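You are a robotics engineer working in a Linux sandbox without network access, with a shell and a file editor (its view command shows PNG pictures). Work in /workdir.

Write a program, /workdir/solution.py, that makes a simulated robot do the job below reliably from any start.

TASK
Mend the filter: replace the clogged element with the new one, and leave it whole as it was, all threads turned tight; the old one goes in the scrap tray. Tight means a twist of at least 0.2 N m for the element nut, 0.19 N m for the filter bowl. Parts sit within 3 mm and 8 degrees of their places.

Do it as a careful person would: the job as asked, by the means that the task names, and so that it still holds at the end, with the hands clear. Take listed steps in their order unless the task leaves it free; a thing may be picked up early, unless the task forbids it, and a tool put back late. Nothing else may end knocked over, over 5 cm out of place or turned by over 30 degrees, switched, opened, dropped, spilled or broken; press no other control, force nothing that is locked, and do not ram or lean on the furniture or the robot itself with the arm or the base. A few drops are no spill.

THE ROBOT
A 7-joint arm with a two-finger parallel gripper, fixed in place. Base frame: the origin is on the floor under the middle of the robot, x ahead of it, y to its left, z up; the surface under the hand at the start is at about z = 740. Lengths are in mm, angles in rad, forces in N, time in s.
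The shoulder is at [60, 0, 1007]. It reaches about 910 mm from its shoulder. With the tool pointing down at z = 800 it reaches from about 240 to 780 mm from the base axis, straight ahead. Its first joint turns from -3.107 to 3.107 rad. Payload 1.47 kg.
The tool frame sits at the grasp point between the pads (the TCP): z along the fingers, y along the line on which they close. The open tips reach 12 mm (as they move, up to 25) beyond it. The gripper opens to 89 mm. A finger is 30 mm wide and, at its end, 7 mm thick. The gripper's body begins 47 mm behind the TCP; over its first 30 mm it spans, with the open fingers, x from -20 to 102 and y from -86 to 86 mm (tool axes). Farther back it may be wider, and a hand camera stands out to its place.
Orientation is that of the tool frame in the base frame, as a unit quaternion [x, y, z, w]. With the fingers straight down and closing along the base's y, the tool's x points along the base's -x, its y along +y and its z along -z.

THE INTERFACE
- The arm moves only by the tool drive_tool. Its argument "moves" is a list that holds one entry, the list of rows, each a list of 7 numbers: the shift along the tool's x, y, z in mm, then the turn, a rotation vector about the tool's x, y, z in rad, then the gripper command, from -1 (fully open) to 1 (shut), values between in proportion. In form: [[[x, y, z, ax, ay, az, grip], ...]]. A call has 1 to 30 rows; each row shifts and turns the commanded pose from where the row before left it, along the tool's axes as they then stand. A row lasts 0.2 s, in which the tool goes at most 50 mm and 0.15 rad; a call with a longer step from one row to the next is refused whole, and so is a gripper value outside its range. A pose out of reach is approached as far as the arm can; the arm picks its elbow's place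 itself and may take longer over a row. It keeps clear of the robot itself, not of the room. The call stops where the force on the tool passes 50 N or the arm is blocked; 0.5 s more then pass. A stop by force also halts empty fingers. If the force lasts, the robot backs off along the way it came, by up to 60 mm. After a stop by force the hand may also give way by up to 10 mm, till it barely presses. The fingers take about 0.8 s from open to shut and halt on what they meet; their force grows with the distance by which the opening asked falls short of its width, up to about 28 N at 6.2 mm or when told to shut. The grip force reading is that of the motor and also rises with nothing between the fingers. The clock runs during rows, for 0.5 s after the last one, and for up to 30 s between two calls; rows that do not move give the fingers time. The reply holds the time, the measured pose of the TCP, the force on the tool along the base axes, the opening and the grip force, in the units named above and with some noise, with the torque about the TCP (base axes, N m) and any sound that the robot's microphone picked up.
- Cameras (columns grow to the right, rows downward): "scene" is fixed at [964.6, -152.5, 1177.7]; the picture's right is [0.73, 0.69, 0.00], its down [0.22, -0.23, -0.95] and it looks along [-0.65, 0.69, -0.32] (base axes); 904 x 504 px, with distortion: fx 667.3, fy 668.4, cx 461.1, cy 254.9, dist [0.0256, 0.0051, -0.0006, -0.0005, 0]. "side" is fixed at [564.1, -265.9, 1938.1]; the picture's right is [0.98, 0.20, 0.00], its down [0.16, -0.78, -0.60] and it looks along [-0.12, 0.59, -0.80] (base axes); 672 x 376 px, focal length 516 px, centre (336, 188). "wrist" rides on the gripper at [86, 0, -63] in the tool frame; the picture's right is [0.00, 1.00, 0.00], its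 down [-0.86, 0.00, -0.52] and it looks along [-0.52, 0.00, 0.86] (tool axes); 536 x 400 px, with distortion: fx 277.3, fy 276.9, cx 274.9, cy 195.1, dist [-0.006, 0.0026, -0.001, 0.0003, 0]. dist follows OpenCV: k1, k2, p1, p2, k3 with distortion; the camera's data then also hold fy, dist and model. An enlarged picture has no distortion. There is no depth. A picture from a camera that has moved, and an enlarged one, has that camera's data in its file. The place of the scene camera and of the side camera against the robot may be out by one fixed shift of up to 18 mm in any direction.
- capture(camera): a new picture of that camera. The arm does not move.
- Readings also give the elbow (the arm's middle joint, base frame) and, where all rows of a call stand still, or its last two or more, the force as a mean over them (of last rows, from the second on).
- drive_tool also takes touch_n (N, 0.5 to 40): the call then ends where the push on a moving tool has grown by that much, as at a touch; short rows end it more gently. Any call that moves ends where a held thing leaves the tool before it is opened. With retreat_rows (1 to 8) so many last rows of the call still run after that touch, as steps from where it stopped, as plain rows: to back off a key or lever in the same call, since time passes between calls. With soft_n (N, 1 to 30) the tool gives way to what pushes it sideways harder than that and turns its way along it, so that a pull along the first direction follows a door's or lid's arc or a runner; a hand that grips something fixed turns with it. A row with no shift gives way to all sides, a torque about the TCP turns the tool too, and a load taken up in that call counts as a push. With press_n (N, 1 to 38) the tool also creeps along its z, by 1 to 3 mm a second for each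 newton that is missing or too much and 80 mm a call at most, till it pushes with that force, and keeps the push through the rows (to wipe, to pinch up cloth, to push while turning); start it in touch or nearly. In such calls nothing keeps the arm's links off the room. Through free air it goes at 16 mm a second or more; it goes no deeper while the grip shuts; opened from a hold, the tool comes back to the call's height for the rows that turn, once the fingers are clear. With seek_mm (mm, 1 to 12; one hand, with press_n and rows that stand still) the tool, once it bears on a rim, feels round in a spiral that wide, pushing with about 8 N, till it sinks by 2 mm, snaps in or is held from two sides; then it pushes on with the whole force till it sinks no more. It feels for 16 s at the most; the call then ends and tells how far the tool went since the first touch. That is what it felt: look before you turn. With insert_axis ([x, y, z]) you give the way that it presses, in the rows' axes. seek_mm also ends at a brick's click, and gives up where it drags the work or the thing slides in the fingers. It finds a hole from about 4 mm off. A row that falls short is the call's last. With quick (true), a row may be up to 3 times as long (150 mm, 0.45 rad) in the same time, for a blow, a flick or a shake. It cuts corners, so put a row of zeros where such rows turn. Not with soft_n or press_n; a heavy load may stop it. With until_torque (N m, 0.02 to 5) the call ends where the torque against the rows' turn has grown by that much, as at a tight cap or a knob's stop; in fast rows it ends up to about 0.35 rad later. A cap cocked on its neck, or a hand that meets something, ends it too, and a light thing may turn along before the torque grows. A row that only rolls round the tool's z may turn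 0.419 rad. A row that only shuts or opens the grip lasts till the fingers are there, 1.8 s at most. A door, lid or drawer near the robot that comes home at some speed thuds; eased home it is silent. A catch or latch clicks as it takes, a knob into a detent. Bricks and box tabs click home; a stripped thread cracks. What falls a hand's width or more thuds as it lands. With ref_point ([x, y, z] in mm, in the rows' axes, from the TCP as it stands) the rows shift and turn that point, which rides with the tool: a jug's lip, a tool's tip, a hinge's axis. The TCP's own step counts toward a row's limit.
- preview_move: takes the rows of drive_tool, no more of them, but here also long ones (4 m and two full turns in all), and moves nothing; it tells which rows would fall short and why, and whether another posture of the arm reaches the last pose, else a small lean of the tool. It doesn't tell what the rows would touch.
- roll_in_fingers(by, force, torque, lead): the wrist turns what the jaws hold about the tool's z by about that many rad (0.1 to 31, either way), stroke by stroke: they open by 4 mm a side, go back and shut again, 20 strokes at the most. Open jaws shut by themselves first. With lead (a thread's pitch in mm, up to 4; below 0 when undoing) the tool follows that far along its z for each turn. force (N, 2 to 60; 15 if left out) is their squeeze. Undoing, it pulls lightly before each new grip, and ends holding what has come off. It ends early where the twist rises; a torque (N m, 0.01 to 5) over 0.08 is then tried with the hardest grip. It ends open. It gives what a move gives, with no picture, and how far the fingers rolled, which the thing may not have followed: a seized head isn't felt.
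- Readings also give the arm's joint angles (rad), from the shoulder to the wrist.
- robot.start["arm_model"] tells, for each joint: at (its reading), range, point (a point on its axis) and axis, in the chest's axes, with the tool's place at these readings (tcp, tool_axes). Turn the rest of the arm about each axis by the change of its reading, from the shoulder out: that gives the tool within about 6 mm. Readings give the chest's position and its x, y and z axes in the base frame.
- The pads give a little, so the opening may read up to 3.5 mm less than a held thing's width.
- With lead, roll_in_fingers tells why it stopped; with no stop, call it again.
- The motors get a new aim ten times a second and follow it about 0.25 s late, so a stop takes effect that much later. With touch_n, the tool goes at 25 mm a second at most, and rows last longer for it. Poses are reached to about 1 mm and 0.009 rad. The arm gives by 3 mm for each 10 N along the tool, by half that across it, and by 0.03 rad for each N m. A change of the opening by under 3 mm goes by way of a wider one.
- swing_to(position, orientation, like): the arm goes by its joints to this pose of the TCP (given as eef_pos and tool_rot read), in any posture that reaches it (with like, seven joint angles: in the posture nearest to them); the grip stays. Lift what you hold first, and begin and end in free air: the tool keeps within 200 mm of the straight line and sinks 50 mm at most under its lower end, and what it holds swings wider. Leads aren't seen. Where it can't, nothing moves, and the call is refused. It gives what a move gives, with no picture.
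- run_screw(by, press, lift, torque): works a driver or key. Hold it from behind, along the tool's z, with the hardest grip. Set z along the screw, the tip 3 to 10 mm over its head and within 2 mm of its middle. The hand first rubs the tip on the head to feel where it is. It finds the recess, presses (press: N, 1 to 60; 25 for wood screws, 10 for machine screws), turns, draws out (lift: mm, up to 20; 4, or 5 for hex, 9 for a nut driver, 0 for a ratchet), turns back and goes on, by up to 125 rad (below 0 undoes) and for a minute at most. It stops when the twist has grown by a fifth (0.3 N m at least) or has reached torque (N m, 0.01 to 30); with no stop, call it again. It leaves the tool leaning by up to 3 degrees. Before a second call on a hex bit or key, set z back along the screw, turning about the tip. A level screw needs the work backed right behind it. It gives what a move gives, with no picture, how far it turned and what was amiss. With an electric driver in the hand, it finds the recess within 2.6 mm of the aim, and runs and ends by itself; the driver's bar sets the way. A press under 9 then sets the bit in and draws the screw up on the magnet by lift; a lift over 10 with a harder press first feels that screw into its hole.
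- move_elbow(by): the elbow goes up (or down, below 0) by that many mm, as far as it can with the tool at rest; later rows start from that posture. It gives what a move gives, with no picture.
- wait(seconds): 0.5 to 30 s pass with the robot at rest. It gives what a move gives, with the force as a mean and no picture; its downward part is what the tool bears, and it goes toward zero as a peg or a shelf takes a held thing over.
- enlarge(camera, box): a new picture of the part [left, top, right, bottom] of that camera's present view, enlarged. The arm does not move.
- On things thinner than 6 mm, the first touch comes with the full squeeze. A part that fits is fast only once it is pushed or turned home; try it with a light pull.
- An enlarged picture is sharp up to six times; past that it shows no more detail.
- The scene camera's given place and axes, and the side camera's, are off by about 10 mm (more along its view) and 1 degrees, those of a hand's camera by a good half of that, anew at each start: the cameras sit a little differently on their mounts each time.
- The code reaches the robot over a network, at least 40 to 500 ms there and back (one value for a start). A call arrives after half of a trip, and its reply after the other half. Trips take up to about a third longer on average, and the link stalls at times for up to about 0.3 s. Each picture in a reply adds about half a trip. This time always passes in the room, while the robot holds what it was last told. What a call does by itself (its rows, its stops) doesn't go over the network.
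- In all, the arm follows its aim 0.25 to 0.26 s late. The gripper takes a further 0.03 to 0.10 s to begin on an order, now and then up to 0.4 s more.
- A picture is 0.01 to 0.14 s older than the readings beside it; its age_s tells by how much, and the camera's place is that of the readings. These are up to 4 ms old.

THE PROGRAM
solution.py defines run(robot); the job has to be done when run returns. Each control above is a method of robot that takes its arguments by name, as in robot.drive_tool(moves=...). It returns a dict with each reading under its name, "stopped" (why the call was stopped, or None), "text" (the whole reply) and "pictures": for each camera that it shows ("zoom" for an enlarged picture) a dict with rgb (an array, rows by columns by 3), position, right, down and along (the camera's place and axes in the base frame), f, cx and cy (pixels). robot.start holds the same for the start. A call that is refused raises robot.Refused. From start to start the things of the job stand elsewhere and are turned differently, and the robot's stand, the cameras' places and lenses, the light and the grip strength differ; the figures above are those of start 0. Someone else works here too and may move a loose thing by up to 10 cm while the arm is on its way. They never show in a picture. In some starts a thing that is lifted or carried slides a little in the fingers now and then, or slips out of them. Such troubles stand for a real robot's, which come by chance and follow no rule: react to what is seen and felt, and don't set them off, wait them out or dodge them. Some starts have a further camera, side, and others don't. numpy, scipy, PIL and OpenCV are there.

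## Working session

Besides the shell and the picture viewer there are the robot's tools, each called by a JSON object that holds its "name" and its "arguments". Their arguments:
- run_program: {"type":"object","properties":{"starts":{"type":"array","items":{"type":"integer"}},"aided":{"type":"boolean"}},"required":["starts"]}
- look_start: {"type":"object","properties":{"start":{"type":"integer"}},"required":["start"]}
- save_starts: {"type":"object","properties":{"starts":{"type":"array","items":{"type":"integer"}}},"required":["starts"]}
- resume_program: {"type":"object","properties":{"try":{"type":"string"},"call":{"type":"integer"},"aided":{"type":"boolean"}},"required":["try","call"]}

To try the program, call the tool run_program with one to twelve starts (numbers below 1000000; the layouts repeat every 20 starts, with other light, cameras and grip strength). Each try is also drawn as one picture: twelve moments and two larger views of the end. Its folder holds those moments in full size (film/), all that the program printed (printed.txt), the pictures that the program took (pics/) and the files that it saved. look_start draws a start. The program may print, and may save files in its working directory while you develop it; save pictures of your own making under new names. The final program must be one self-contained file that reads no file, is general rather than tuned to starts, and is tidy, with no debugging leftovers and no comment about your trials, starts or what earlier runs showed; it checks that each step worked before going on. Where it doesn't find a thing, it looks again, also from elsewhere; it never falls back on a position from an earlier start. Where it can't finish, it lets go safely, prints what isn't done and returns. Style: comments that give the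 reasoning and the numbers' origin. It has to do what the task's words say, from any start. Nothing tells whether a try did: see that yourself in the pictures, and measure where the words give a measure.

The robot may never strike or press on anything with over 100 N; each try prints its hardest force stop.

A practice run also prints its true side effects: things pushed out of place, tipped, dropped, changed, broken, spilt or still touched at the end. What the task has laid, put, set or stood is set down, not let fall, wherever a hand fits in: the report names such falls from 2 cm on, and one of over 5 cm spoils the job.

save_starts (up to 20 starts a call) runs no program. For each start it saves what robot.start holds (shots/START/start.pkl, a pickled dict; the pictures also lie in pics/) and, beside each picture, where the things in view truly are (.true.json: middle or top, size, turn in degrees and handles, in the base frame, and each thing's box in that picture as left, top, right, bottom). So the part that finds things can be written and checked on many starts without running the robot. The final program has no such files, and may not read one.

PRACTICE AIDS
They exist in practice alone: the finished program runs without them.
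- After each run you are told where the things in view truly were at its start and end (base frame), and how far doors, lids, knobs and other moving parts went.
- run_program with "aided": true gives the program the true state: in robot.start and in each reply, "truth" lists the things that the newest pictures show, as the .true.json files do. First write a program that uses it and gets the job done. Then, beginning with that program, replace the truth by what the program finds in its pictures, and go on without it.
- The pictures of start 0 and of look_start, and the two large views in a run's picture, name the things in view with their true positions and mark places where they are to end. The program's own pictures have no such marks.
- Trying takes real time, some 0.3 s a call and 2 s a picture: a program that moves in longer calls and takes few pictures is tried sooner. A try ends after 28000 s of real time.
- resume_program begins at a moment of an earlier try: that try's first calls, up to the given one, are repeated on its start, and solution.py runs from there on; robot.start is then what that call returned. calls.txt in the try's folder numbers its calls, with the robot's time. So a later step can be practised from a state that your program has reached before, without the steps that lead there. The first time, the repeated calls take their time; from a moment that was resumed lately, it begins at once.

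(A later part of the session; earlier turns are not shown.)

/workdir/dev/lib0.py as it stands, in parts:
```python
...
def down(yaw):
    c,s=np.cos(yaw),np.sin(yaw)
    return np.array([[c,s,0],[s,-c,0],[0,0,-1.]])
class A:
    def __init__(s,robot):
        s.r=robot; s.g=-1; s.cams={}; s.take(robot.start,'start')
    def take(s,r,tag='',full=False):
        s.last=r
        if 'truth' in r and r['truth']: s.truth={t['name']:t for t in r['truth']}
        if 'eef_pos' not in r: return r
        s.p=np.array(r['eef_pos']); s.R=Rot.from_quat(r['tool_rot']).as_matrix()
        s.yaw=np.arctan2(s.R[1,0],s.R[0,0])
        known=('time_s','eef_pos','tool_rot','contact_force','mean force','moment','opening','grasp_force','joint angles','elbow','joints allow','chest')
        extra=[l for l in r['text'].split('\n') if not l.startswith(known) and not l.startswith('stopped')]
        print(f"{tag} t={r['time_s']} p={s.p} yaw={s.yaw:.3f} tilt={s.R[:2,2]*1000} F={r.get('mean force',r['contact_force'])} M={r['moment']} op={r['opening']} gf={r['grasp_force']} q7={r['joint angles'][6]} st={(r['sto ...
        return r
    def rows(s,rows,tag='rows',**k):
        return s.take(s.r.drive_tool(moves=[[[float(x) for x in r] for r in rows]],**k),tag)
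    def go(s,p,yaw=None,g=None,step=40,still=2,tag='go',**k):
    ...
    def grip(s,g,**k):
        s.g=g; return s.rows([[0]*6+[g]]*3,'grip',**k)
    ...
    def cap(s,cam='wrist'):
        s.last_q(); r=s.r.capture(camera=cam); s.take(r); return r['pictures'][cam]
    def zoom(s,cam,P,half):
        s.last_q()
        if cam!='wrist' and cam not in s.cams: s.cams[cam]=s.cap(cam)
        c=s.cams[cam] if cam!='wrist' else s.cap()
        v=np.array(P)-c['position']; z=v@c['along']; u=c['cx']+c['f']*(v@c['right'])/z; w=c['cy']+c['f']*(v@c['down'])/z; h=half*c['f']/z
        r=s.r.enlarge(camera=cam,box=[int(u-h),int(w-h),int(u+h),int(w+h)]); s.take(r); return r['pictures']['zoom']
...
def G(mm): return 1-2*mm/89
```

{"name": "resume_program", "arguments": {"try": "runs/005_start14", "call": 52, "aided": true}}

```text
start 14: the program ran to its end; ended at 729 s after 72 calls; force stops 0; side effects: none; picture: runs/006_start14/film.png
truly, at the start (base frame, mm): filter head middle [414.0, 400.0, 787.0], turned -126.0 degrees; new element middle [564.0, 332.0, 759.0], turned 11.0 degrees; element nut middle [414.0, 400.0, 829.0], turned -126.0 degrees; filter bowl middle [414.0, 400.0, 819.0], turned -126.0 degrees; clogged element middle [414.0, 400.0, 803.0], turned -126.0 degrees; scrap tray top [275.0, 684.0, 744.0], turned -45.0 degrees; filter leaflet middle [665.0, 523.0, 873.0], turned -44.0 degrees
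truly, at the end (base frame, mm): filter head middle [414.0, 400.0, 787.0], turned -126.0 degrees; new element middle [321.0, 437.0, 755.0], turned 51.0 degrees; element nut middle [414.0, 400.0, 829.0], turned -138.0 degrees; filter bowl middle [414.0, 400.0, 819.0], turned -15.0 degrees; clogged element middle [275.0, 684.0, 763.0], turned -107.0 degrees; scrap tray top [275.0, 684.0, 744.0], turned -45.0 degrees; filter leaflet middle [665.0, 523.0, 873.0], turned -44.0 degrees; scrap tray middle [275.0, 684.0, 755.0], turned -45.0 degrees
36] F=[-0.13, 0.0, -0.21] M=[-0.02, 0.02, 0.01] op=38.8 gf=0.0 q7=2.749 st= ['fingers rolled: 15.708', 'strokes: 6']
   TRUE element nut [414.0, 400.0, 830.0] -38.0 0 [822.0, 837.0]
   TRUE new element [321.0, 437.0, 755.0] 51.0 90 [734.0, 776.0]
   TRUE filter head [414.0, 400.0, 787.0] -126.0 0 [740.0, 834.0]
roll{'by': 31, 'force': 30, 'lead': 1, 'torque': 0.3} t=634.2 p=[414.1 399.9 847.1] yaw=0.084 tilt=[-11.99  -0.5 ] F=[0.05, -0.26, 0.02] M=[0.05, 0.01, -0.04] op=38.8 gf=0.0 q7=0.829 st=the twist at the wrist rose to the torque asked for ['fingers rolled: 1.85', 'strokes: 3']
   TRUE element nut [414.0, 400.0, 829.0] -138.0 0 [822.0, 837.0]
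   TRUE new element [321.0, 437.0, 755.0] 51.0 90 [734.0, 776.0]
   TRUE filter head [414.0, 400.0, 787.0] -126.0 0 [740.0, 834.0]
go t=635.7 p=[413.9 400.2 899.9] yaw=0.084 tilt=[-3.91 -2.17] F=[-0.1, -0.28, 0.24] M=[-0.03, 0.02, 0.02] op=59.6 gf=0.0 q7=0.82 st= 
go t=640.4 p=[329.5 249.2 899.7] yaw=2.616 tilt=[6.83 2.3 ] F=[0.13, -0.12, 0.11] M=[0.01, 0.02, 0.05] op=59.6 gf=0.1 q7=-1.923 st= 
go t=641.8 p=[330.  248.8 840.9] yaw=2.626 tilt=[-8.75 -1.83] F=[0.41, 0.12, -0.04] M=[0.04, 0.02, 0.03] op=59.6 gf=0.1 q7=-1.92 st= 
grip t=643.4 p=[330.  248.8 841. ] yaw=2.624 tilt=[-6.31 -0.4 ] F=[0.2, -0.38, 0.0] M=[0.0, 0.0, 0.0] op=33.7 gf=28.0 q7=-1.92 st= 
go t=644.9 p=[330.4 249.2 960.2] yaw=2.618 tilt=[ 3.86 -1.04] F=[-0.58, -0.23, 0.04] M=[0.03, 0.0, 0.03] op=33.7 gf=27.4 q7=-1.932 st= 
go t=646.9 p=[413.7 400.1 959.8] yaw=2.616 tilt=[-1.41  2.45] F=[0.26, 0.45, -0.89] M=[-0.01, -0.01, -0.02] op=33.7 gf=27.9 q7=-1.721 st= 
go t=649.2 p=[414.2 399.3 894.4] yaw=2.616 tilt=[-1.41  2.45] F=[0.04, -0.03, -1.15] M=[-0.02, -0.05, 0.01] op=33.7 gf=28.2 q7=-1.703 st= 
go t=652.9 p=[414.4 399.8 880.7] yaw=2.616 tilt=[-1.56 -5.79] F=[-1.3, 0.0, 0.1] M=[0.04, 0.01, 0.01] op=33.7 gf=28.7 q7=-1.693 st=stopped in row 15: TOUCH 
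   TRUE filter bowl [414.0, 400.0, 825.0] -21.0 0 [780.0, 870.0]
roll{'by': 31, 'force': 30, 'lead': 2, 'torque': 0.3} t=727.9 p=[414.4 399.9 875.9] yaw=0.336 tilt=[-3.94 -0.67] F=[-0.16, 0.29, -0.14] M=[-0.02, 0.01, 0.01] op=50.8 gf=0.1 q7=0.572 st=the twist at the wrist rose to the torque asked for ['fingers rolled: 18.483', 'strokes: 8']
   TRUE filter bowl [414.0, 400.0, 819.0] -15.0 0 [774.0, 864.0]
   TRUE filter head [414.0, 400.0, 787.0] -126.0 0 [740.0, 834.0]
go t=729.4 p=[413.6 399.4 949.7] yaw=0.336 tilt=[-3.94 -0.67] F=[-0.1, -0.08, 0.46] M=[-0.01, 0.03, 0.03] op=59.5 gf=0.1 q7=0.555 st=
```

```bash
cd /workdir; cut -c1-270 runs/006*/printed.txt | sed 's/ q7=[-0-9.]*//; s/ yaw=[-0-9.]*//'; ls runs/006*/pics/*zoom.png
```

```text
start t=411.8 p=[413.4 400.7 901.5] tilt=[-1.26  6.2 ] F=[0.16, 0.02, -0.09] M=[0.0, -0.01, 0.01] op=25.7 gf=28.3 st= 
   TRUE element nut [413.0, 400.0, 881.0] -48.0 1 [873.0, 888.0]
go t=415.3 p=[400.7 229.  901.4] tilt=[-1.55 -5.8 ] F=[-0.06, -0.33, -0.08] M=[-0.03, -0.02, 0.0] op=25.7 gf=27.9 st= 
go t=417.1 p=[400.3 230.9 774.8] tilt=[1.03 3.87] F=[0.5, -0.02, -0.54] M=[0.04, 0.0, -0.01] op=25.7 gf=28.0 st= 
go t=418.8 p=[399.6 230.8 769. ] tilt=[1.03 3.87] F=[-0.2, -0.1, -0.4] M=[0.01, -0.02, -0.02] op=25.7 gf=27.6 st=stopped in row 6: TOUCH 
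grip t=420.4 p=[399.6 230.8 769. ] tilt=[1.03 3.87] F=[0.0, -0.01, 0.0] M=[0.03, -0.03, -0.01] op=50.0 gf=0.0 st= 
go t=421.8 p=[399.4 230.  830.3] tilt=[-1.55 -5.8 ] F=[-0.49, -0.17, 0.69] M=[-0.03, -0.02, 0.01] op=50.0 gf=0.0 st= 
go t=423.3 p=[400.1 230.  889.5] tilt=[1.05 3.86] F=[-0.17, -0.27, 0.41] M=[0.02, 0.0, 0.0] op=50.0 gf=0.1 st= 
go t=425.3 p=[413.9 399.6 888.7] tilt=[-2.97 -3.35] F=[0.59, 0.26, 0.04] M=[-0.02, -0.02, 0.01] op=50.0 gf=0.1 st= 
go t=426.6 p=[414.3 400.  818.8] tilt=[ 1.93 -0.52] F=[0.29, 0.55, -0.71] M=[-0.04, 0.0, 0.02] op=50.0 gf=0.0 st= 
grip t=428.2 p=[414.2 400.  818.9] tilt=[ 3.87 -1.03] F=[-0.06, 0.09, 0.06] M=[-0.01, 0.02, 0.01] op=29.7 gf=27.6 st= 
go t=431.4 p=[414.3 400.6 899.8] tilt=[-3.87  1.03] F=[0.15, 0.02, -0.07] M=[0.01, -0.02, 0.0] op=29.7 gf=27.6 st= 
go t=434.9 p=[280.9 674.4 900.5] tilt=[6.16 1.44] F=[0.2, -1.3, 0.0] M=[0.01, 0.04, -0.01] op=29.7 gf=27.8 st= ['out of reach, approached as far as the arm can: row 8 (row 8: the arm is stretched; short by 10.0 mm and 0.017 rad)']
go t=436.5 p=[273.8 683.9 789.7] tilt=[-3.98  0.37] F=[0.02, 0.32, -0.72] M=[-0.05, 0.0, 0.0] op=29.7 gf=28.2 st= 
go t=439.1 p=[275.2 683.9 779. ] tilt=[-3.98  0.37] F=[0.8, 0.1, -0.2] M=[0.01, -0.04, 0.01] op=29.7 gf=27.7 st=stopped in row 10: TOUCH 
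grip t=441.4 p=[274.  684.  778.7] tilt=[-3.98  0.37] F=[0.0, 0.04, 0.02] M=[0.03, -0.01, 0.04] op=49.5 gf=0.1 st= 
go t=443.0 p=[273.3 682.1 879.8] tilt=[8.15 1.26] F=[-0.8, -0.1, 0.3] M=[0.04, 0.01, 0.01] op=49.5 gf=0.1 st= ['out of reach, approached as far as the arm can: row 4 (row 4: the arm is stretched; short by 20.0 mm and 0.0 rad)']
   TRUE clogged element [275.0, 684.0, 763.0] -107.0 0 [744.0, 782.0]
go t=446.6 p=[564.4 332.  898.7] tilt=[-1.42  2.45] F=[0.22, -0.55, -0.07] M=[0.0, 0.03, -0.01] op=49.5 gf=0.0 st= 
go t=448.4 p=[563.7 330.9 773.1] tilt=[-1.42  2.45] F=[0.02, -0.03, -0.56] M=[0.06, 0.03, -0.03] op=49.5 gf=0.6 st= 
grip t=450.0 p=[563.5 331.7 774.3] tilt=[ 1.93 -0.52] F=[0.59, -0.35, 1.43] M=[-0.03, -0.07, 0.03] op=28.9 gf=27.8 st= 
go t=451.7 p=[564.5 333.1 899. ] tilt=[-2.45 -1.41] F=[-0.13, 0.04, 0.12] M=[-0.03, 0.01, -0.04] op=28.9 gf=27.7 st= 
go t=453.7 p=[414.1 399.  900.4] tilt=[-3.86  1.04] F=[-0.03, 0.39, -0.29] M=[-0.02, 0.0, 0.01] op=28.9 gf=27.6 st= 
go t=454.9 p=[413.4 400.  873.7] tilt=[ 5.8  -1.55] F=[0.16, 0.32, -0.39] M=[0.0, -0.03, 0.01] op=28.9 gf=28.1 st= 
[0.3, 0, 0] t=455.8 p=[413.5 399.9 873.7] tilt=[6.31 0.38] F=[-0.4, 0.3, 0.6] M=[0.0, -0.01, -0.03] op=28.9 gf=28.1 st= 
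[0.3, 0, 0] t=456.8 p=[413.5 399.9 873.7] tilt=[ 5.8  -1.55] F=[0.4, 0.5, -0.6] M=[-0.01, -0.01, 0.01] op=28.9 gf=28.1 st= 
[0.3, 0, 0] t=457.8 p=[413.5 399.9 873.7] tilt=[ 5.8  -1.55] F=[-0.3, -0.6, -0.6] M=[0.02, -0.03, -0.03] op=28.9 gf=27.7 st= 
[-0.3, 0, 0] t=458.7 p=[413.5 399.9 873.7] tilt=[ 5.8  -1.55] F=[-0.1, -0.1, 0.5] M=[0.01, -0.01, 0.01] op=28.9 gf=27.1 st= 
[-0.3, 0, 0] t=459.7 p=[413.5 399.9 873.7] tilt=[ 5.8  -1.55] F=[-0.5, -0.2, 0.6] M=[-0.05, 0.01, -0.04] op=28.9 gf=27.6 st= 
[-0.3, 0, 0] t=460.6 p=[413.5 399.9 873.7] tilt=[ 5.8  -1.55] F=[0.0, 0.3, 0.5] M=[-0.01, 0.02, -0.01] op=28.9 gf=27.4 st= 
[0, 0.3, 0] t=461.6 p=[413.5 399.9 873.7] tilt=[ 5.8  -1.55] F=[0.3, -0.2, 0.9] M=[-0.02, 0.01, 0.02] op=28.9 gf=27.5 st= 
[0, 0.3, 0] t=462.6 p=[413.6 400.8 873.6] tilt=[ 5.8  -1.55] F=[-0.5, 0.5, -0.2] M=[-0.01, 0.0, 0.0] op=28.9 gf=27.8 st= 
[0, -0.3, 0] t=463.5 p=[413.5 400.8 873.6] tilt=[6.31 0.38] F=[0.4, -0.2, -0.2] M=[0.0, -0.02, 0.01] op=28.9 gf=28.0 st= 
[0, -0.3, 0] t=464.5 p=[413.7 399.6 873.6] tilt=[ 5.8  -1.55] F=[0.3, 0.2, 0.2] M=[-0.03, 0.02, 0.01] op=28.9 gf=27.5 st= 
   TRUE new element [409.0, 402.0, 858.0] 15.0 0 [839.0, 878.0]
go t=466.1 p=[413.9 400.1 868.2] tilt=[-2.45 -1.42] F=[-0.6, -0.6, 0.2] M=[-0.05, -0.02, 0.01] op=28.9 gf=27.9 st=stopped in row 5: TOUCH 
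go t=467.2 p=[414.  400.3 868.2] tilt=[-2.45 -1.42] F=[-0.1, -0.3, 0.1] M=[-0.04, -0.02, -0.02] op=28.9 gf=28.0 st=stopped in row 2: TOUCH 
grip t=468.6 p=[414.  400.3 868.2] tilt=[-2.45 -1.42] F=[0.18, -0.02, 0.21] M=[0.03, -0.01, 0.01] op=49.7 gf=0.0 st= 
go t=469.8 p=[413.8 399.7 889.5] tilt=[-2.45 -1.42] F=[-0.28, -0.47, 0.59] M=[-0.03, 0.0, 0.0] op=49.7 gf=0.1 st= 
   TRUE new element [321.0, 437.0, 755.0] 51.0 90 [734.0, 776.0]
   TRUE filter head [414.0, 400.0, 787.0] -126.0 0 [740.0, 834.0]
go t=471.9 p=[399.4 231.2 890.1] tilt=[-1.42  2.45] F=[-0.23, -0.46, -0.08] M=[-0.03, 0.01, -0.01] op=49.7 gf=0.0 st= 
go t=473.7 p=[399.7 230.8 765.3] tilt=[-1.42  2.45] F=[0.19, 0.1, -0.89] M=[-0.03, -0.01, -0.02] op=49.7 gf=0.1 st= 
grip t=475.2 p=[399.8 230.8 765.2] tilt=[-1.42  2.45] F=[0.02, -0.12, -0.17] M=[0.01, 0.02, -0.01] op=26.1 gf=27.4 st= 
go t=477.0 p=[399.7 230.2 890.3] tilt=[ 5.27 -3.5 ] F=[-0.54, -0.3, 0.45] M=[-0.01, -0.01, 0.02] op=26.1 gf=27.5 st= 
go t=478.9 p=[414.1 400.4 889.9] tilt=[-0.9   4.38] F=[0.13, -0.02, -0.09] M=[-0.02, -0.02, -0.02] op=26.1 gf=28.0 st= 
go t=480.1 p=[413.5 400.1 865.6] tilt=[ 1.41 -2.45] F=[0.22, -0.33, -0.39] M=[-0.02, 0.03, -0.01] op=26.1 gf=28.8 st= 
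go t=483.5 p=[414.4 399.6 853.1] tilt=[ 1.41 -2.45] F=[2.5, 0.7, 0.8] M=[-0.02, 0.0, 0.03] op=25.5 gf=27.9 st=stopped in row 14: TOUCH 
   TRUE element nut [414.0, 400.0, 835.0] -138.0 0 [828.0, 843.0]
roll{'by': 31, 'force': 30, 'lead': 1, 'torque': 0.3} t=547.8 p=[414.2 399.8 849.6] tilt=[ 6.72 -2.62] F=[-0.17, 0.2, 0.0] M=[0.02, 0.0, 0.0] op=38.8 gf=0.1 st= ['fingers rolled: 20.246', 'strokes: 7']
   TRUE element nut [414.0, 400.0, 832.0] 142.0 0 [825.0, 840.0]
   TRUE new element [321.0, 437.0, 755.0] 51.0 90 [734.0, 776.0]
   TRUE filter head [414.0, 400.0, 787.0] -126.0 0 [740.0, 834.0]
roll{'by': 31, 'force': 30, 'lead': 1, 'torque': 0.3} t=609.0 p=[414.1 399.5 847.2] tilt=[-7.06 -7.36] F=[-0.13, 0.0, -0.21] M=[-0.02, 0.02, 0.01] op=38.8 gf=0.0 st= ['fingers rolled: 15.708', 'strokes: 6']
   TRUE element nut [414.0, 400.0, 830.0] -38.0 0 [822.0, 837.0]
   TRUE new element [321.0, 437.0, 755.0] 51.0 90 [734.0, 776.0]
   TRUE filter head [414.0, 400.0, 787.0] -126.0 0 [740.0, 834.0]
roll{'by': 31, 'force': 30, 'lead': 1, 'torque': 0.3} t=634.2 p=[414.1 399.9 847.1] tilt=[-11.99  -0.5 ] F=[0.05, -0.26, 0.02] M=[0.05, 0.01, -0.04] op=38.8 gf=0.0 st=the twist at the wrist rose to the torque asked for ['fingers rolled: 1.85', 'stroke
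   TRUE element nut [414.0, 400.0, 829.0] -138.0 0 [822.0, 837.0]
   TRUE new element [321.0, 437.0, 755.0] 51.0 90 [734.0, 776.0]
   TRUE filter head [414.0, 400.0, 787.0] -126.0 0 [740.0, 834.0]
go t=635.7 p=[413.9 400.2 899.9] tilt=[-3.91 -2.17] F=[-0.1, -0.28, 0.24] M=[-0.03, 0.02, 0.02] op=59.6 gf=0.0 st= 
go t=640.4 p=[329.5 249.2 899.7] tilt=[6.83 2.3 ] F=[0.13, -0.12, 0.11] M=[0.01, 0.02, 0.05] op=59.6 gf=0.1 st= 
go t=641.8 p=[330.  248.8 840.9] tilt=[-8.75 -1.83] F=[0.41, 0.12, -0.04] M=[0.04, 0.02, 0.03] op=59.6 gf=0.1 st= 
grip t=643.4 p=[330.  248.8 841. ] tilt=[-6.31 -0.4 ] F=[0.2, -0.38, 0.0] M=[0.0, 0.0, 0.0] op=33.7 gf=28.0 st= 
go t=644.9 p=[330.4 249.2 960.2] tilt=[ 3.86 -1.04] F=[-0.58, -0.23, 0.04] M=[0.03, 0.0, 0.03] op=33.7 gf=27.4 st= 
go t=646.9 p=[413.7 400.1 959.8] tilt=[-1.41  2.45] F=[0.26, 0.45, -0.89] M=[-0.01, -0.01, -0.02] op=33.7 gf=27.9 st= 
go t=649.2 p=[414.2 399.3 894.4] tilt=[-1.41  2.45] F=[0.04, -0.03, -1.15] M=[-0.02, -0.05, 0.01] op=33.7 gf=28.2 st= 
go t=652.9 p=[414.4 399.8 880.7] tilt=[-1.56 -5.79] F=[-1.3, 0.0, 0.1] M=[0.04, 0.01, 0.01] op=33.7 gf=28.7 st=stopped in row 15: TOUCH 
   TRUE filter bowl [414.0, 400.0, 825.0] -21.0 0 [780.0, 870.0]
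roll{'by': 31, 'force': 30, 'lead': 2, 'torque': 0.3} t=727.9 p=[414.4 399.9 875.9] tilt=[-3.94 -0.67] F=[-0.16, 0.29, -0.14] M=[-0.02, 0.01, 0.01] op=50.8 gf=0.1 st=the twist at the wrist rose to the torque asked for ['fingers rolled: 18.483', 'strok
   TRUE filter bowl [414.0, 400.0, 819.0] -15.0 0 [774.0, 864.0]
   TRUE filter head [414.0, 400.0, 787.0] -126.0 0 [740.0, 834.0]
go t=729.4 p=[413.6 399.4 949.7] tilt=[-3.94 -0.67] F=[-0.1, -0.08, 0.46] M=[-0.01, 0.03, 0.03] op=59.5 gf=0.1 st= 
runs/006_start14/pics/076_zoom.png
runs/006_start14/pics/084_zoom.png
runs/006_start14/pics/086_zoom.png
runs/006_start14/pics/110_zoom.png
runs/006_start14/pics/116_zoom.png
runs/006_start14/pics/125_zoom.png
runs/006_start14/pics/128_zoom.png
runs/006_start14/pics/131_zoom.png
runs/006_start14/pics/133_zoom.png
runs/006_start14/pics/143_zoom.png
runs/006_start14/pics/146_zoom.png
```

```bash
cd /workdir; cat >> dev/lib0.py <<'E'
import pickle
DATA=[]
def keep(a,tag,pic):
    DATA.append(dict(tag=tag,pic=pic,truth=dict(a.truth),p=a.p.copy(),R=a.R.copy()))
def dump():
    pickle.dump(DATA,open('data.pkl','wb'))
def az(p): return np.arctan2(p[1],p[0]-60)
def off(a,name):
    t=a.truth.get(name)
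    if t: print('   INHAND',name,a.R.T@(np.array(t['centre'])-a.p),'tilt',t['tilt'],'at',t['centre'],'t',round(a.t))
E
python3 - <<'E'
s=open('/workdir/dev/lib0.py').read()
s=s.replace("        s.yaw=np.arctan2","        s.t=r['time_s']\n        s.yaw=np.arctan2")
s=s.replace("        print(f\"{tag} t=","        if not s.quiet or (r['stopped'] and 'force on the tool changed' not in r['stopped']) or extra: print(f\"{tag} t=").replace("s.cams={};","s.cams={}; s.quiet=False;")
s=s.replace("s.truth={t['name']:t for t in r['truth']}","s.truth={t['name']:t for t in r['truth'] if 'centre' in t or t['name'] not in [u['name'] for u in r['truth'] if 'centre' in u]}")
open('/workdir/dev/lib0.py','w').write(s)
E
cat > dev/e4.py <<'E'
def run(robot):
    a=A(robot); a.quiet=True
    c=np.array(a.truth['filter head']['centre'][:2]); e=np.array(a.truth['new element']['centre'][:2])
    u=(c-[60,0])/np.linalg.norm(c-[60,0])
    a.go([*(c-100*u),1050],az(c)+2.6); keep(a,'survey',a.cap())
    for rel,z in ((2.4,935),(0.8,935),(-0.8,935),(1.6,975)):
        a.go([*c,z],az(c)+rel,still=3); keep(a,'plate',a.zoom('wrist',[*c,765],85))
    a.go([*c,935],az(e)+2.6)
    for k in range(4):
        a.go([*e,935],az(e)+2.6,g=G(60)); 
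        a.go([*e,860]); keep(a,'elem_wide',a.cap())
        e2=np.array(a.truth['new element']['centre'][:2])
        if np.linalg.norm(e2-e)>1.5: print('MOVED',e,e2,a.t)
        if a.truth['new element']['tilt']>5: print('FALLEN',a.truth['new element']); break
        e=e2
        a.go([*e,830]); keep(a,'elem',a.zoom('wrist',[*e,770],35))
        e2=np.array(a.truth['new element']['centre'][:2])
        if np.linalg.norm(e2-e)>1.5: print('MOVED late',e,e2,a.t)
        a.go([*e,780]); a.grip(1)
        keep(a,'held',a.zoom('wrist',a.p+a.R[:,2]*20,30)); off(a,'new element')
        for P in ([*e,900],[*c,935],[*e,900],[*e,800]):
            a.go(P); keep(a,'held',a.zoom('wrist',a.p+a.R[:,2]*20,30)) if k==0 else a.cap(); off(a,'new element')
            if a.last.get('opening',30)<20: break
        a.go([*e,775],step=1.5,touch_n=3,still=0); a.grip(G(60)); a.go([*e,900])
    dump()
E
cat dev/lib0.py dev/e4.py > solution.py
```

```text
(no output)
```

{"name": "run_program", "arguments": {"starts": [0,1,2,3,4,6], "aided": true}}

```text
start 0: the program ran to its end; ended at 155 s after 103 calls; force stops 0; side effects: none; picture: runs/007_start0/film.png
truly, at the start (base frame, mm): filter head middle [307.0, 389.0, 787.0], turned -11.0 degrees; new element middle [578.0, 382.0, 759.0], turned 43.0 degrees; element nut middle [307.0, 389.0, 829.0], turned -11.0 degrees; filter bowl middle [307.0, 389.0, 819.0], turned -11.0 degrees; clogged element middle [307.0, 389.0, 803.0], turned -11.0 degrees; scrap tray top [240.0, 648.0, 744.0], turned -45.0 degrees; scrap tray middle [240.0, 648.0, 755.0], turned -45.0 degrees
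truly, at the end (base frame, mm): filter head middle [307.0, 389.0, 787.0], turned -11.0 degrees; new element middle [576.0, 384.0, 759.0], turned 45.0 degrees; element nut middle [307.0, 389.0, 829.0], turned -11.0 degrees; filter bowl middle [307.0, 389.0, 819.0], turned -11.0 degrees; clogged element middle [307.0, 389.0, 803.0], turned -11.0 degrees; scrap tray top [240.0, 648.0, 744.0], turned -45.0 degrees; filter leaflet middle [712.0, 604.0, 873.0], turned -34.0 degrees
start t=0.0 p=[ 276.4  327.1 1039.2] yaw=3.142 tilt=[0. 0.] F=[0.3, 0.6, 1.4] M=[-0.02, -0.04, 0.01] op=88.6 gf=0.1 q7=-2.154 st= 
   INHAND new element [ 0.45  0.15 18.  ] tilt 0 at [578.0, 382.0, 759.0] t 36
   INHAND new element [ 0.33  0.09 18.  ] tilt 0 at [580.0, 380.0, 887.0] t 40
   INHAND new element [ 0.14 -0.03 18.2 ] tilt 0 at [306.0, 389.0, 915.0] t 44
   INHAND new element [ 0.13  0.05 17.6 ] tilt 0 at [580.0, 383.0, 883.0] t 48
   INHAND new element [-0.13  0.32 17.4 ] tilt 0 at [577.0, 379.0, 782.0] t 51
MOVED [578. 382.] [578. 385.] 63.7
   INHAND new element [ 0.02 -0.22 20.6 ] tilt 0 at [578.0, 385.0, 759.0] t 71
   INHAND new element [-0.44  0.03 20.7 ] tilt 1 at [579.0, 386.0, 880.0] t 74
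   INHAND new element [-0.91 -0.01 20.9 ] tilt 0 at [307.0, 390.0, 912.0] t 77
   INHAND new element [-0.33  0.07 19.2 ] tilt 0 at [579.0, 386.0, 881.0] t 81
   INHAND new element [-0.87 -0.1  20.1 ] tilt 1 at [576.0, 383.0, 781.0] t 83
MOVED [578. 385.] [580. 386.] 95.5
   INHAND new element [-1.38 -0.23 21.2 ] tilt 0 at [581.0, 384.0, 759.0] t 103
   INHAND new element [-1.92  0.73 20.8 ] tilt 0 at [585.0, 387.0, 879.0] t 106
   INHAND new element [-1.48 -0.24 21.5 ] tilt 0 at [310.0, 389.0, 911.0] t 109
   INHAND new element [-1.07  0.7  21.3 ] tilt 0 at [581.0, 389.0, 881.0] t 112
   INHAND new element [-1.62  0.15 20.5 ] tilt 0 at [584.0, 386.0, 780.0] t 115
   INHAND new element [ 2.78 -0.22 23.09] tilt 0 at [579.0, 385.0, 759.0] t 134
   INHAND new element [ 3.4  -0.36 22.49] tilt 0 at [575.0, 386.0, 876.0] t 137
   INHAND new element [ 3.67 -0.03 22.79] tilt 0 at [301.0, 386.0, 915.0] t 140
   INHAND new element [ 2.97  0.   22.71] tilt 0 at [578.0, 384.0, 874.0] t 144
   INHAND new element [ 3.58 -0.03 22.31] tilt 0 at [576.0, 386.0, 778.0] t 146

start 1: the program ran to its end; ended at 125 s after 103 calls; force stops 0; side effects: none; picture: runs/007_start1/film.png
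truly, at the start (base frame, mm): filter head middle [396.0, 366.0, 787.0], turned -92.0 degrees; new element middle [634.0, 355.0, 759.0], turned 16.0 degrees; element nut middle [396.0, 366.0, 829.0], turned -92.0 degrees; filter bowl middle [396.0, 366.0, 819.0], turned -92.0 degrees; clogged element middle [396.0, 366.0, 803.0], turned -92.0 degrees; scrap tray top [240.0, 648.0, 744.0], turned -45.0 degrees
truly, at the end (base frame, mm): filter head middle [396.0, 366.0, 787.0], turned -92.0 degrees; new element middle [633.0, 356.0, 759.0], turned 15.0 degrees; element nut middle [396.0, 366.0, 829.0], turned -92.0 degrees; filter bowl middle [396.0, 366.0, 819.0], turned -92.0 degrees; clogged element middle [396.0, 366.0, 803.0], turned -92.0 degrees; scrap tray top [240.0, 648.0, 744.0], turned -45.0 degrees; filter leaflet middle [593.0, 717.0, 873.0], turned -60.0 degrees
start t=0.0 p=[ 472.    15.9 1102.5] yaw=3.142 tilt=[0. 0.] F=[-0.3, 0.7, -0.3] M=[0.02, 0.01, 0.0] op=88.9 gf=0.0 q7=-2.669 st= 
   INHAND new element [-0.01 -0.5  20.8 ] tilt 0 at [634.0, 355.0, 759.0] t 31
   INHAND new element [ 0.34  0.24 20.4 ] tilt 0 at [635.0, 354.0, 881.0] t 33
   INHAND new element [-0.18 -0.44 20.3 ] tilt 1 at [395.0, 367.0, 915.0] t 36
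   INHAND new element [ 0.46  0.3  20.7 ] tilt 0 at [634.0, 354.0, 879.0] t 39
   INHAND new element [ 0.44  0.3  20.7 ] tilt 0 at [634.0, 355.0, 780.0] t 41
   INHAND new element [-0.3  -0.11 21.2 ] tilt 0 at [633.0, 356.0, 759.0] t 58
   INHAND new element [ 0.01 -0.3  21.1 ] tilt 0 at [633.0, 356.0, 879.0] t 60
   INHAND new element [-0.69 -0.31 21.2 ] tilt 0 at [397.0, 366.0, 914.0] t 62
   INHAND new element [ 0.01 -0.5  21.6 ] tilt 0 at [633.0, 355.0, 878.0] t 65
   INHAND new element [-0.29 -0.41 21.5 ] tilt 0 at [633.0, 355.0, 778.0] t 67
   INHAND new element [ 0.81 -0.39 20.5 ] tilt 0 at [633.0, 355.0, 759.0] t 82
   INHAND new element [ 0.96 -0.34 20.5 ] tilt 0 at [633.0, 353.0, 879.0] t 85
   INHAND new element [ 0.06 -0.16 20.2 ] tilt 0 at [396.0, 367.0, 914.0] t 88
   INHAND new element [ 0.08 -0.22 20.6 ] tilt 0 at [632.0, 355.0, 881.0] t 90
   INHAND new element [ 0.81  0.44 20.8 ] tilt 0 at [632.0, 354.0, 779.0] t 92
   INHAND new element [ 0.59 -0.38 21.2 ] tilt 0 at [632.0, 355.0, 759.0] t 108
   INHAND new element [-0.2  -0.06 20.7 ] tilt 0 at [632.0, 356.0, 880.0] t 110
   INHAND new element [-0.44  0.24 21.3 ] tilt 0 at [397.0, 367.0, 913.0] t 112
   INHAND new element [-0.35  0.45 21.4 ] tilt 0 at [633.0, 354.0, 879.0] t 115
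   INHAND new element [-0.64  0.25 20.6 ] tilt 0 at [631.0, 356.0, 779.0] t 117

start 2: the program ran to its end; ended at 107 s after 103 calls; force stops 0; side effects: none; picture: runs/007_start2/film.png
truly, at the start (base frame, mm): filter head middle [363.0, 590.0, 787.0], turned 3.0 degrees; new element middle [480.0, 498.0, 759.0], turned -20.0 degrees; element nut middle [363.0, 590.0, 829.0], turned 3.0 degrees; filter bowl middle [363.0, 590.0, 819.0], turned 3.0 degrees; clogged element middle [363.0, 590.0, 803.0], turned 3.0 degrees; scrap tray top [169.0, 719.0, 744.0], turned -45.0 degrees
truly, at the end (base frame, mm): filter head middle [363.0, 590.0, 787.0], turned 3.0 degrees; new element middle [475.0, 497.0, 759.0], turned -25.0 degrees; element nut middle [363.0, 590.0, 829.0], turned 3.0 degrees; filter bowl middle [363.0, 590.0, 819.0], turned 3.0 degrees; clogged element middle [363.0, 590.0, 803.0], turned 3.0 degrees; scrap tray top [169.0, 719.0, 744.0], turned -45.0 degrees; filter leaflet middle [572.0, 810.0, 873.0], turned -47.0 degrees; scrap tray middle [169.0, 719.0, 755.0], turned -45.0 degrees
start t=0.0 p=[ -77.4  401.5 1088.6] yaw=3.142 tilt=[0. 0.] F=[-0.8, -0.4, -0.4] M=[0.01, 0.03, 0.02] op=88.9 gf=0.0 q7=-1.243 st= 
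   INHAND new element [ 0.2  -0.21 22.6 ] tilt 0 at [481.0, 498.0, 759.0] t 28
   INHAND new element [ 0.65 -0.4  22.1 ] tilt 0 at [480.0, 499.0, 877.0] t 30
   INHAND new element [ 0.3  -0.37 22.1 ] tilt 0 at [363.0, 589.0, 912.0] t 32
   INHAND new element [ 1.21 -0.03 23.19] tilt 0 at [479.0, 497.0, 878.0] t 33
   INHAND new element [ 1.3  -0.07 22.41] tilt 0 at [479.0, 496.0, 777.0] t 35
MOVED [480. 498.] [478. 498.] 44.7
   INHAND new element [ 0.13  0.4  21.4 ] tilt 0 at [478.0, 498.0, 759.0] t 49
   INHAND new element [-0.03  0.37 21.8 ] tilt 0 at [477.0, 496.0, 878.0] t 51
   INHAND new element [-0.31 -0.04 21.2 ] tilt 0 at [363.0, 591.0, 913.0] t 53
   INHAND new element [-0.58 -0.15 21.3 ] tilt 0 at [484.0, 499.0, 879.0] t 55
   INHAND new element [-0.1   0.33 21.4 ] tilt 0 at [476.0, 497.0, 778.0] t 57
   INHAND new element [ 2.21  0.34 20.7 ] tilt 0 at [476.0, 499.0, 759.0] t 71
   INHAND new element [ 2.72  0.1  20.8 ] tilt 0 at [476.0, 497.0, 880.0] t 72
   INHAND new element [ 2.02 -0.04 20.  ] tilt 0 at [360.0, 589.0, 915.0] t 74
   INHAND new element [ 1.93  0.24 20.9 ] tilt 0 at [477.0, 499.0, 879.0] t 76
   INHAND new element [ 2.56  0.25 20.3 ] tilt 0 at [472.0, 497.0, 778.0] t 78
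MOVED [477. 498.] [475. 498.] 87.7
   INHAND new element [ 2.56 -0.06 21.6 ] tilt 0 at [474.0, 499.0, 759.0] t 92
   INHAND new element [ 2.47 -0.1  21.3 ] tilt 0 at [471.0, 498.0, 879.0] t 94
   INHAND new element [ 2.43  0.32 21.5 ] tilt 0 at [360.0, 587.0, 912.0] t 96
   INHAND new element [ 2.22 -0.29 21.5 ] tilt 0 at [474.0, 498.0, 877.0] t 98
   INHAND new element [ 2.13 -0.64 21.6 ] tilt 0 at [472.0, 497.0, 780.0] t 99

start 3: the program ran to its end; ended at 110 s after 103 calls; force stops 0; side effects: none; picture: runs/007_start3/film.png
truly, at the start (base frame, mm): filter head middle [466.0, 45.0, 787.0], turned -71.0 degrees; new element middle [519.0, -120.0, 759.0], turned -152.0 degrees; element nut middle [466.0, 45.0, 829.0], turned -71.0 degrees; filter bowl middle [466.0, 45.0, 819.0], turned -71.0 degrees; clogged element middle [466.0, 45.0, 803.0], turned -71.0 degrees; scrap tray top [578.0, 239.0, 744.0], turned -90.0 degrees
truly, at the end (base frame, mm): filter head middle [466.0, 45.0, 787.0], turned -71.0 degrees; new element middle [521.0, -122.0, 759.0], turned -151.0 degrees; element nut middle [466.0, 45.0, 829.0], turned -71.0 degrees; filter bowl middle [466.0, 45.0, 819.0], turned -71.0 degrees; clogged element middle [466.0, 45.0, 803.0], turned -71.0 degrees; scrap tray top [578.0, 239.0, 744.0], turned -90.0 degrees; filter leaflet middle [732.0, -181.0, 873.0], turned -82.0 degrees; scrap tray middle [578.0, 239.0, 755.0], turned -90.0 degrees
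start t=0.0 p=[ 389.4   43.1 1111.8] yaw=3.142 tilt=[0. 0.] F=[-0.1, -0.1, -0.4] M=[-0.01, 0.0, -0.02] op=88.7 gf=0.1 q7=-2.44 st= 
   INHAND new element [ 0.6 -0.2 20.5] tilt 0 at [518.0, -121.0, 759.0] t 27
   INHAND new element [ 0.9  -0.09 19.39] tilt 0 at [517.0, -119.0, 881.0] t 29
   INHAND new element [ 0.36  0.17 18.3 ] tilt 0 at [468.0, 46.0, 916.0] t 31
   INHAND new element [ 0.67  0.19 18.5 ] tilt 0 at [518.0, -120.0, 882.0] t 34
   INHAND new element [ 0.52 -0.51 15.  ] tilt 0 at [518.0, -119.0, 785.0] t 36
   INHAND new element [-1.14 -0.02 21.6 ] tilt 0 at [520.0, -120.0, 759.0] t 50
   INHAND new element [-1.39 -0.19 21.11] tilt 0 at [521.0, -121.0, 878.0] t 52
   INHAND new element [-1.1  -0.32 21.7 ] tilt 0 at [467.0, 44.0, 915.0] t 54
   INHAND new element [-1.24 -0.04 21.2 ] tilt 0 at [521.0, -122.0, 878.0] t 56
   INHAND new element [-0.96 -0.43 21.2 ] tilt 0 at [520.0, -120.0, 779.0] t 58
MOVED [ 520. -120.] [ 522. -122.] 67.6
   INHAND new element [ 0.53 -0.23 20.3 ] tilt 0 at [522.0, -122.0, 759.0] t 72
   INHAND new element [ 0.9   0.11 19.8 ] tilt 0 at [522.0, -122.0, 881.0] t 74
   INHAND new element [ 0.27  0.61 20.  ] tilt 0 at [465.0, 46.0, 914.0] t 76
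   INHAND new element [-0.04 -0.23 19.8 ] tilt 0 at [523.0, -123.0, 880.0] t 78
   INHAND new element [ 0.32 -0.3  19.9 ] tilt 0 at [522.0, -121.0, 780.0] t 80
   INHAND new element [ 0.88 -0.35 20.9 ] tilt 0 at [520.0, -122.0, 759.0] t 95
   INHAND new element [ 0.67 -0.13 21.3 ] tilt 0 at [520.0, -121.0, 879.0] t 97
   INHAND new element [ 0.36  0.21 21.4 ] tilt 0 at [465.0, 46.0, 913.0] t 99
   INHAND new element [ 0.99 -0.02 21.1 ] tilt 0 at [521.0, -122.0, 879.0] t 101
   INHAND new element [ 0.21  0.07 20.5 ] tilt 0 at [521.0, -122.0, 779.0] t 103

start 4: the program ran to its end; ended at 119 s after 103 calls; force stops 0; side effects: none; picture: runs/007_start4/film.png
truly, at the start (base frame, mm): filter head middle [418.0, -68.0, 787.0], turned -83.0 degrees; new element middle [623.0, -270.0, 759.0], turned -105.0 degrees; element nut middle [418.0, -68.0, 829.0], turned -83.0 degrees; filter bowl middle [418.0, -68.0, 819.0], turned -83.0 degrees; clogged element middle [418.0, -68.0, 803.0], turned -83.0 degrees; scrap tray top [578.0, 239.0, 744.0], turned -90.0 degrees; scrap tray middle [578.0, 239.0, 755.0], turned -90.0 degrees
truly, at the end (base frame, mm): filter head middle [418.0, -68.0, 787.0], turned -83.0 degrees; new element middle [624.0, -271.0, 759.0], turned -103.0 degrees; element nut middle [418.0, -68.0, 829.0], turned -83.0 degrees; filter bowl middle [418.0, -68.0, 819.0], turned -83.0 degrees; clogged element middle [418.0, -68.0, 803.0], turned -83.0 degrees; scrap tray top [578.0, 239.0, 744.0], turned -90.0 degrees; filter leaflet middle [817.0, -144.0, 873.0], turned -103.0 degrees
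start t=0.0 p=[ 368.   321.2 1136.1] yaw=3.142 tilt=[0. 0.] F=[0.4, 0.1, 0.3] M=[0.0, -0.02, 0.0] op=88.9 gf=0.1 q7=-2.335 st= 
   INHAND new element [-1.36  0.33 20.7 ] tilt 1 at [623.0, -270.0, 759.0] t 29
   INHAND new element [-2.05 -0.06 20.3 ] tilt 1 at [623.0, -274.0, 882.0] t 31
   INHAND new element [-1.42 -0.21 20.7 ] tilt 1 at [419.0, -68.0, 914.0] t 34
   INHAND new element [-1.39 -0.44 21.  ] tilt 1 at [626.0, -271.0, 878.0] t 37
   INHAND new element [-1.03 -0.08 20.2 ] tilt 1 at [623.0, -271.0, 779.0] t 39
   INHAND new element [ 0.65 -0.22 20.4 ] tilt 1 at [621.0, -272.0, 759.0] t 54
   INHAND new element [ 0.75 -0.38 20.2 ] tilt 1 at [621.0, -270.0, 879.0] t 56
   INHAND new element [ 0.25  0.15 19.7 ] tilt 0 at [419.0, -68.0, 917.0] t 59
   INHAND new element [ 0.5  -0.02 20.2 ] tilt 1 at [623.0, -269.0, 879.0] t 62
   INHAND new element [ 0.84 -0.08 20.2 ] tilt 0 at [620.0, -270.0, 779.0] t 64
   INHAND new element [ 0.66 -0.28 21.6 ] tilt 0 at [622.0, -272.0, 759.0] t 79
   INHAND new element [ 0.62 -0.   21.7 ] tilt 0 at [623.0, -273.0, 878.0] t 80
   INHAND new element [ 0.51  0.17 21.7 ] tilt 0 at [419.0, -67.0, 912.0] t 83
   INHAND new element [ 0.3  -0.02 21.3 ] tilt 0 at [620.0, -272.0, 876.0] t 86
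   INHAND new element [ 0.86 -0.3  21.7 ] tilt 1 at [620.0, -270.0, 780.0] t 88
   INHAND new element [-1.2  -0.29 21.2 ] tilt 1 at [624.0, -271.0, 759.0] t 102
   INHAND new element [-0.94 -0.02 20.8 ] tilt 1 at [623.0, -274.0, 879.0] t 104
   INHAND new element [-0.59  0.04 21.3 ] tilt 1 at [417.0, -67.0, 912.0] t 107
   INHAND new element [-0.62  0.46 20.9 ] tilt 0 at [625.0, -272.0, 882.0] t 110
   INHAND new element [-1.34  0.1  21.1 ] tilt 0 at [624.0, -271.0, 779.0] t 111

start 6: the program ran to its end; ended at 151 s after 105 calls; force stops 0; side effects: none; picture: runs/007_start6/film.png
truly, at the start (base frame, mm): filter head middle [567.0, -2.0, 787.0], turned -90.0 degrees; new element middle [375.0, 191.0, 759.0], turned 46.0 degrees; element nut middle [567.0, -2.0, 829.0], turned -90.0 degrees; filter bowl middle [567.0, -2.0, 819.0], turned -90.0 degrees; clogged element middle [567.0, -2.0, 803.0], turned -90.0 degrees; scrap tray top [528.0, 339.0, 744.0], turned -90.0 degrees
truly, at the end (base frame, mm): filter head middle [567.0, -2.0, 787.0], turned -90.0 degrees; new element middle [374.0, 190.0, 759.0], turned 45.0 degrees; element nut middle [567.0, -2.0, 829.0], turned -90.0 degrees; filter bowl middle [567.0, -2.0, 819.0], turned -90.0 degrees; clogged element middle [567.0, -2.0, 803.0], turned -90.0 degrees; scrap tray top [528.0, 339.0, 744.0], turned -90.0 degrees; scrap tray middle [528.0, 339.0, 755.0], turned -90.0 degrees; filter leaflet middle [769.0, -17.0, 873.0], turned -96.0 degrees
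start t=0.0 p=[ 321.   246.1 1146.1] yaw=3.142 tilt=[ 0. -2.] F=[0.4, -0.5, 0.6] M=[-0.04, -0.02, 0.01] op=88.7 gf=0.2 q7=-2.368 st= 
   INHAND new element [ 1.2  -0.22 22.4 ] tilt 0 at [375.0, 190.0, 759.0] t 48
   INHAND new element [ 1.15 -0.44 22.8 ] tilt 0 at [374.0, 191.0, 875.0] t 50
   INHAND new element [ 0.26 -0.35 22.9 ] tilt 0 at [568.0, -4.0, 914.0] t 54
   INHAND new element [ 1.03  0.   22.19] tilt 0 at [372.0, 194.0, 879.0] t 57
   INHAND new element [ 1.36  0.26 22.6 ] tilt 0 at [373.0, 191.0, 778.0] t 60
MOVED [375. 191.] [375. 189.] 70.7
   INHAND new element [ 0.66 -0.31 20.2 ] tilt 0 at [375.0, 190.0, 759.0] t 77
   INHAND new element [ 0.54  0.28 19.2 ] tilt 1 at [372.0, 189.0, 881.0] t 79
   INHAND new element [ 0.82 -0.07 20.  ] tilt 0 at [569.0, -3.0, 915.0] t 82
   INHAND new element [ 1.2  -0.25 19.7 ] tilt 0 at [374.0, 190.0, 879.0] t 85
   INHAND new element [ 0.64 -0.3  19.7 ] tilt 0 at [375.0, 189.0, 779.0] t 87
MOVED [375. 189.] [373. 189.] 98.3
   INHAND new element [-0.8 -0.2 20.3] tilt 0 at [373.0, 188.0, 759.0] t 104
   INHAND new element [-1.14  0.1  20.4 ] tilt 0 at [376.0, 190.0, 881.0] t 107
   INHAND new element [-1.14  0.24 20.5 ] tilt 0 at [568.0, -4.0, 915.0] t 110
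   INHAND new element [-1.44  0.4  20.2 ] tilt 0 at [374.0, 190.0, 880.0] t 113
   INHAND new element [-1.06  0.6  19.8 ] tilt 0 at [374.0, 191.0, 780.0] t 115
   INHAND new element [ 0.3  -0.44 20.3 ] tilt 0 at [373.0, 189.0, 759.0] t 132
   INHAND new element [-0.4   0.26 20.  ] tilt 0 at [373.0, 191.0, 880.0] t 135
   INHAND new element [ 0.2  -0.24 19.7 ] tilt 0 at [567.0, -1.0, 915.0] t 138
   INHAND new element [-0.52  0.08 20.1 ] tilt 0 at [374.0, 187.0, 880.0] t 141
   INHAND new element [-0.56 -0.24 20.  ] tilt 0 at [373.0, 188.0, 780.0] t 143
```

```bash
cd /workdir; cat > dev/e5.py <<'E'
def run(robot):
    a=A(robot); a.quiet=True
    log=open('log.txt','w')
    st=dict(P=a.p.copy(),R=a.R.copy())
    def cmd(p,yaw,step=40,still=2,tag='',**k):
        p=np.array(p,float); P,R=st['P'],st['R']; y0=np.arctan2(R[1,0],R[0,0]); d=(yaw-y0+np.pi)%(2*np.pi)-np.pi
        n=int(max(1,np.ceil(np.linalg.norm(p-P)/step),np.ceil(abs(d)/0.14))); p0=P.copy(); rows=[]
        for i in range(1,n+1):
            Pi=p0+(p-p0)*i/n; Ri=down(y0+d*i/n)
            rows.append([*(R.T@(Pi-P)),*Rot.from_matrix(R.T@Ri).as_rotvec(),-1]); P,R=Pi,Ri
        a.rows(rows+[[0]*6+[-1]]*still,**k); st['P'],st['R']=P,R
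        rep(tag+f' to {p} step {step}')
    def rep(tag):
        print(f"{tag:50s} err {a.p-st['P']} rot {Rot.from_matrix(a.R@st['R'].T).as_rotvec()*1000} t {a.t}",file=log)
    c=np.array(a.truth['new element']['centre'][:2]); yaw=az(c)+2.6
    rep('start')
    cmd([*c,950],yaw)
    a.take(robot.wait(seconds=2)); rep('wait')
    cmd([*c,850],yaw); a.take(robot.wait(seconds=2)); rep('wait')
    cmd([*c,840],yaw,5); cmd([*c,830],yaw,2); cmd([*c,820],yaw,2,touch_n=5)
    cmd([*c,900],yaw);cmd([*(c+[-100,0]),900],yaw); cmd([*c,900],yaw); cmd([*c,850],yaw); cmd([*c,840],yaw,5)
    cmd([*c,900],yaw);cmd([*(c+[0,-100]),900],yaw); cmd([*c,900],yaw); cmd([*c,850],yaw); cmd([*c,840],yaw,5)
    for k in range(1,7): cmd([c[0]+.5*k,c[1],840],yaw)
    for k in range(5,-4,-1): cmd([c[0]+.5*k,c[1],840],yaw)
    for k in range(1,7): cmd([c[0],c[1]+.5*k,840],yaw)
    for k in range(5,-4,-1): cmd([c[0],c[1]+.5*k,840],yaw)
    cmd([*c,880],yaw)
    q=Rot.from_matrix(st['R']).as_quat().tolist()
    for z in (870,860,860):
        a.take(robot.swing_to(position=[*map(float,c),z],orientation=q,like=a.last['joint angles'])); st['P']=np.array([*c,z]); rep('swing')
    cmd([*c,850],yaw,5)
    log.close()
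E
cat dev/lib0.py dev/e5.py > solution.py
```

```text
(no output)
```

{"name": "run_program", "arguments": {"starts": [0,2], "aided": true}}

```text
start 0: the program ran to its end; ended at 87 s after 52 calls; force stops 0; side effects: none; picture: runs/008_start0/film.png
truly, at the start (base frame, mm): filter head middle [307.0, 389.0, 787.0], turned -11.0 degrees; new element middle [578.0, 382.0, 759.0], turned 43.0 degrees; element nut middle [307.0, 389.0, 829.0], turned -11.0 degrees; filter bowl middle [307.0, 389.0, 819.0], turned -11.0 degrees; clogged element middle [307.0, 389.0, 803.0], turned -11.0 degrees; scrap tray top [240.0, 648.0, 744.0], turned -45.0 degrees; scrap tray middle [240.0, 648.0, 755.0], turned -45.0 degrees
truly, at the end (base frame, mm): filter head middle [307.0, 389.0, 787.0], turned -11.0 degrees; new element middle [578.0, 382.0, 759.0], turned 43.0 degrees; element nut middle [307.0, 389.0, 829.0], turned -11.0 degrees; filter bowl middle [307.0, 389.0, 819.0], turned -11.0 degrees; clogged element middle [307.0, 389.0, 803.0], turned -11.0 degrees; scrap tray top [240.0, 648.0, 744.0], turned -45.0 degrees; filter leaflet middle [712.0, 604.0, 873.0], turned -34.0 degrees; scrap tray middle [240.0, 648.0, 755.0], turned -45.0 degrees
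start t=0.0 p=[ 276.4  327.1 1039.2] yaw=3.142 tilt=[0. 0.] F=[0.3, 0.6, 1.4] M=[-0.02, -0.04, 0.01] op=88.6 gf=0.1 q7=-2.154 st=

start 2: the program ran to its end; ended at 71 s after 52 calls; force stops 0; side effects: none; picture: runs/008_start2/film.png
truly, at the start (base frame, mm): filter head middle [363.0, 590.0, 787.0], turned 3.0 degrees; new element middle [480.0, 498.0, 759.0], turned -20.0 degrees; element nut middle [363.0, 590.0, 829.0], turned 3.0 degrees; filter bowl middle [363.0, 590.0, 819.0], turned 3.0 degrees; clogged element middle [363.0, 590.0, 803.0], turned 3.0 degrees; scrap tray top [169.0, 719.0, 744.0], turned -45.0 degrees
truly, at the end (base frame, mm): filter head middle [363.0, 590.0, 787.0], turned 3.0 degrees; new element middle [480.0, 498.0, 759.0], turned -20.0 degrees; element nut middle [363.0, 590.0, 829.0], turned 3.0 degrees; filter bowl middle [363.0, 590.0, 819.0], turned 3.0 degrees; clogged element middle [363.0, 590.0, 803.0], turned 3.0 degrees; scrap tray top [169.0, 719.0, 744.0], turned -45.0 degrees; filter leaflet middle [572.0, 810.0, 873.0], turned -47.0 degrees; scrap tray middle [169.0, 719.0, 755.0], turned -45.0 degrees
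start t=0.0 p=[ -77.4  401.5 1088.6] yaw=3.142 tilt=[0. 0.] F=[-0.8, -0.4, -0.4] M=[0.01, 0.03, 0.02] op=88.9 gf=0.0 q7=-1.243 st=
```

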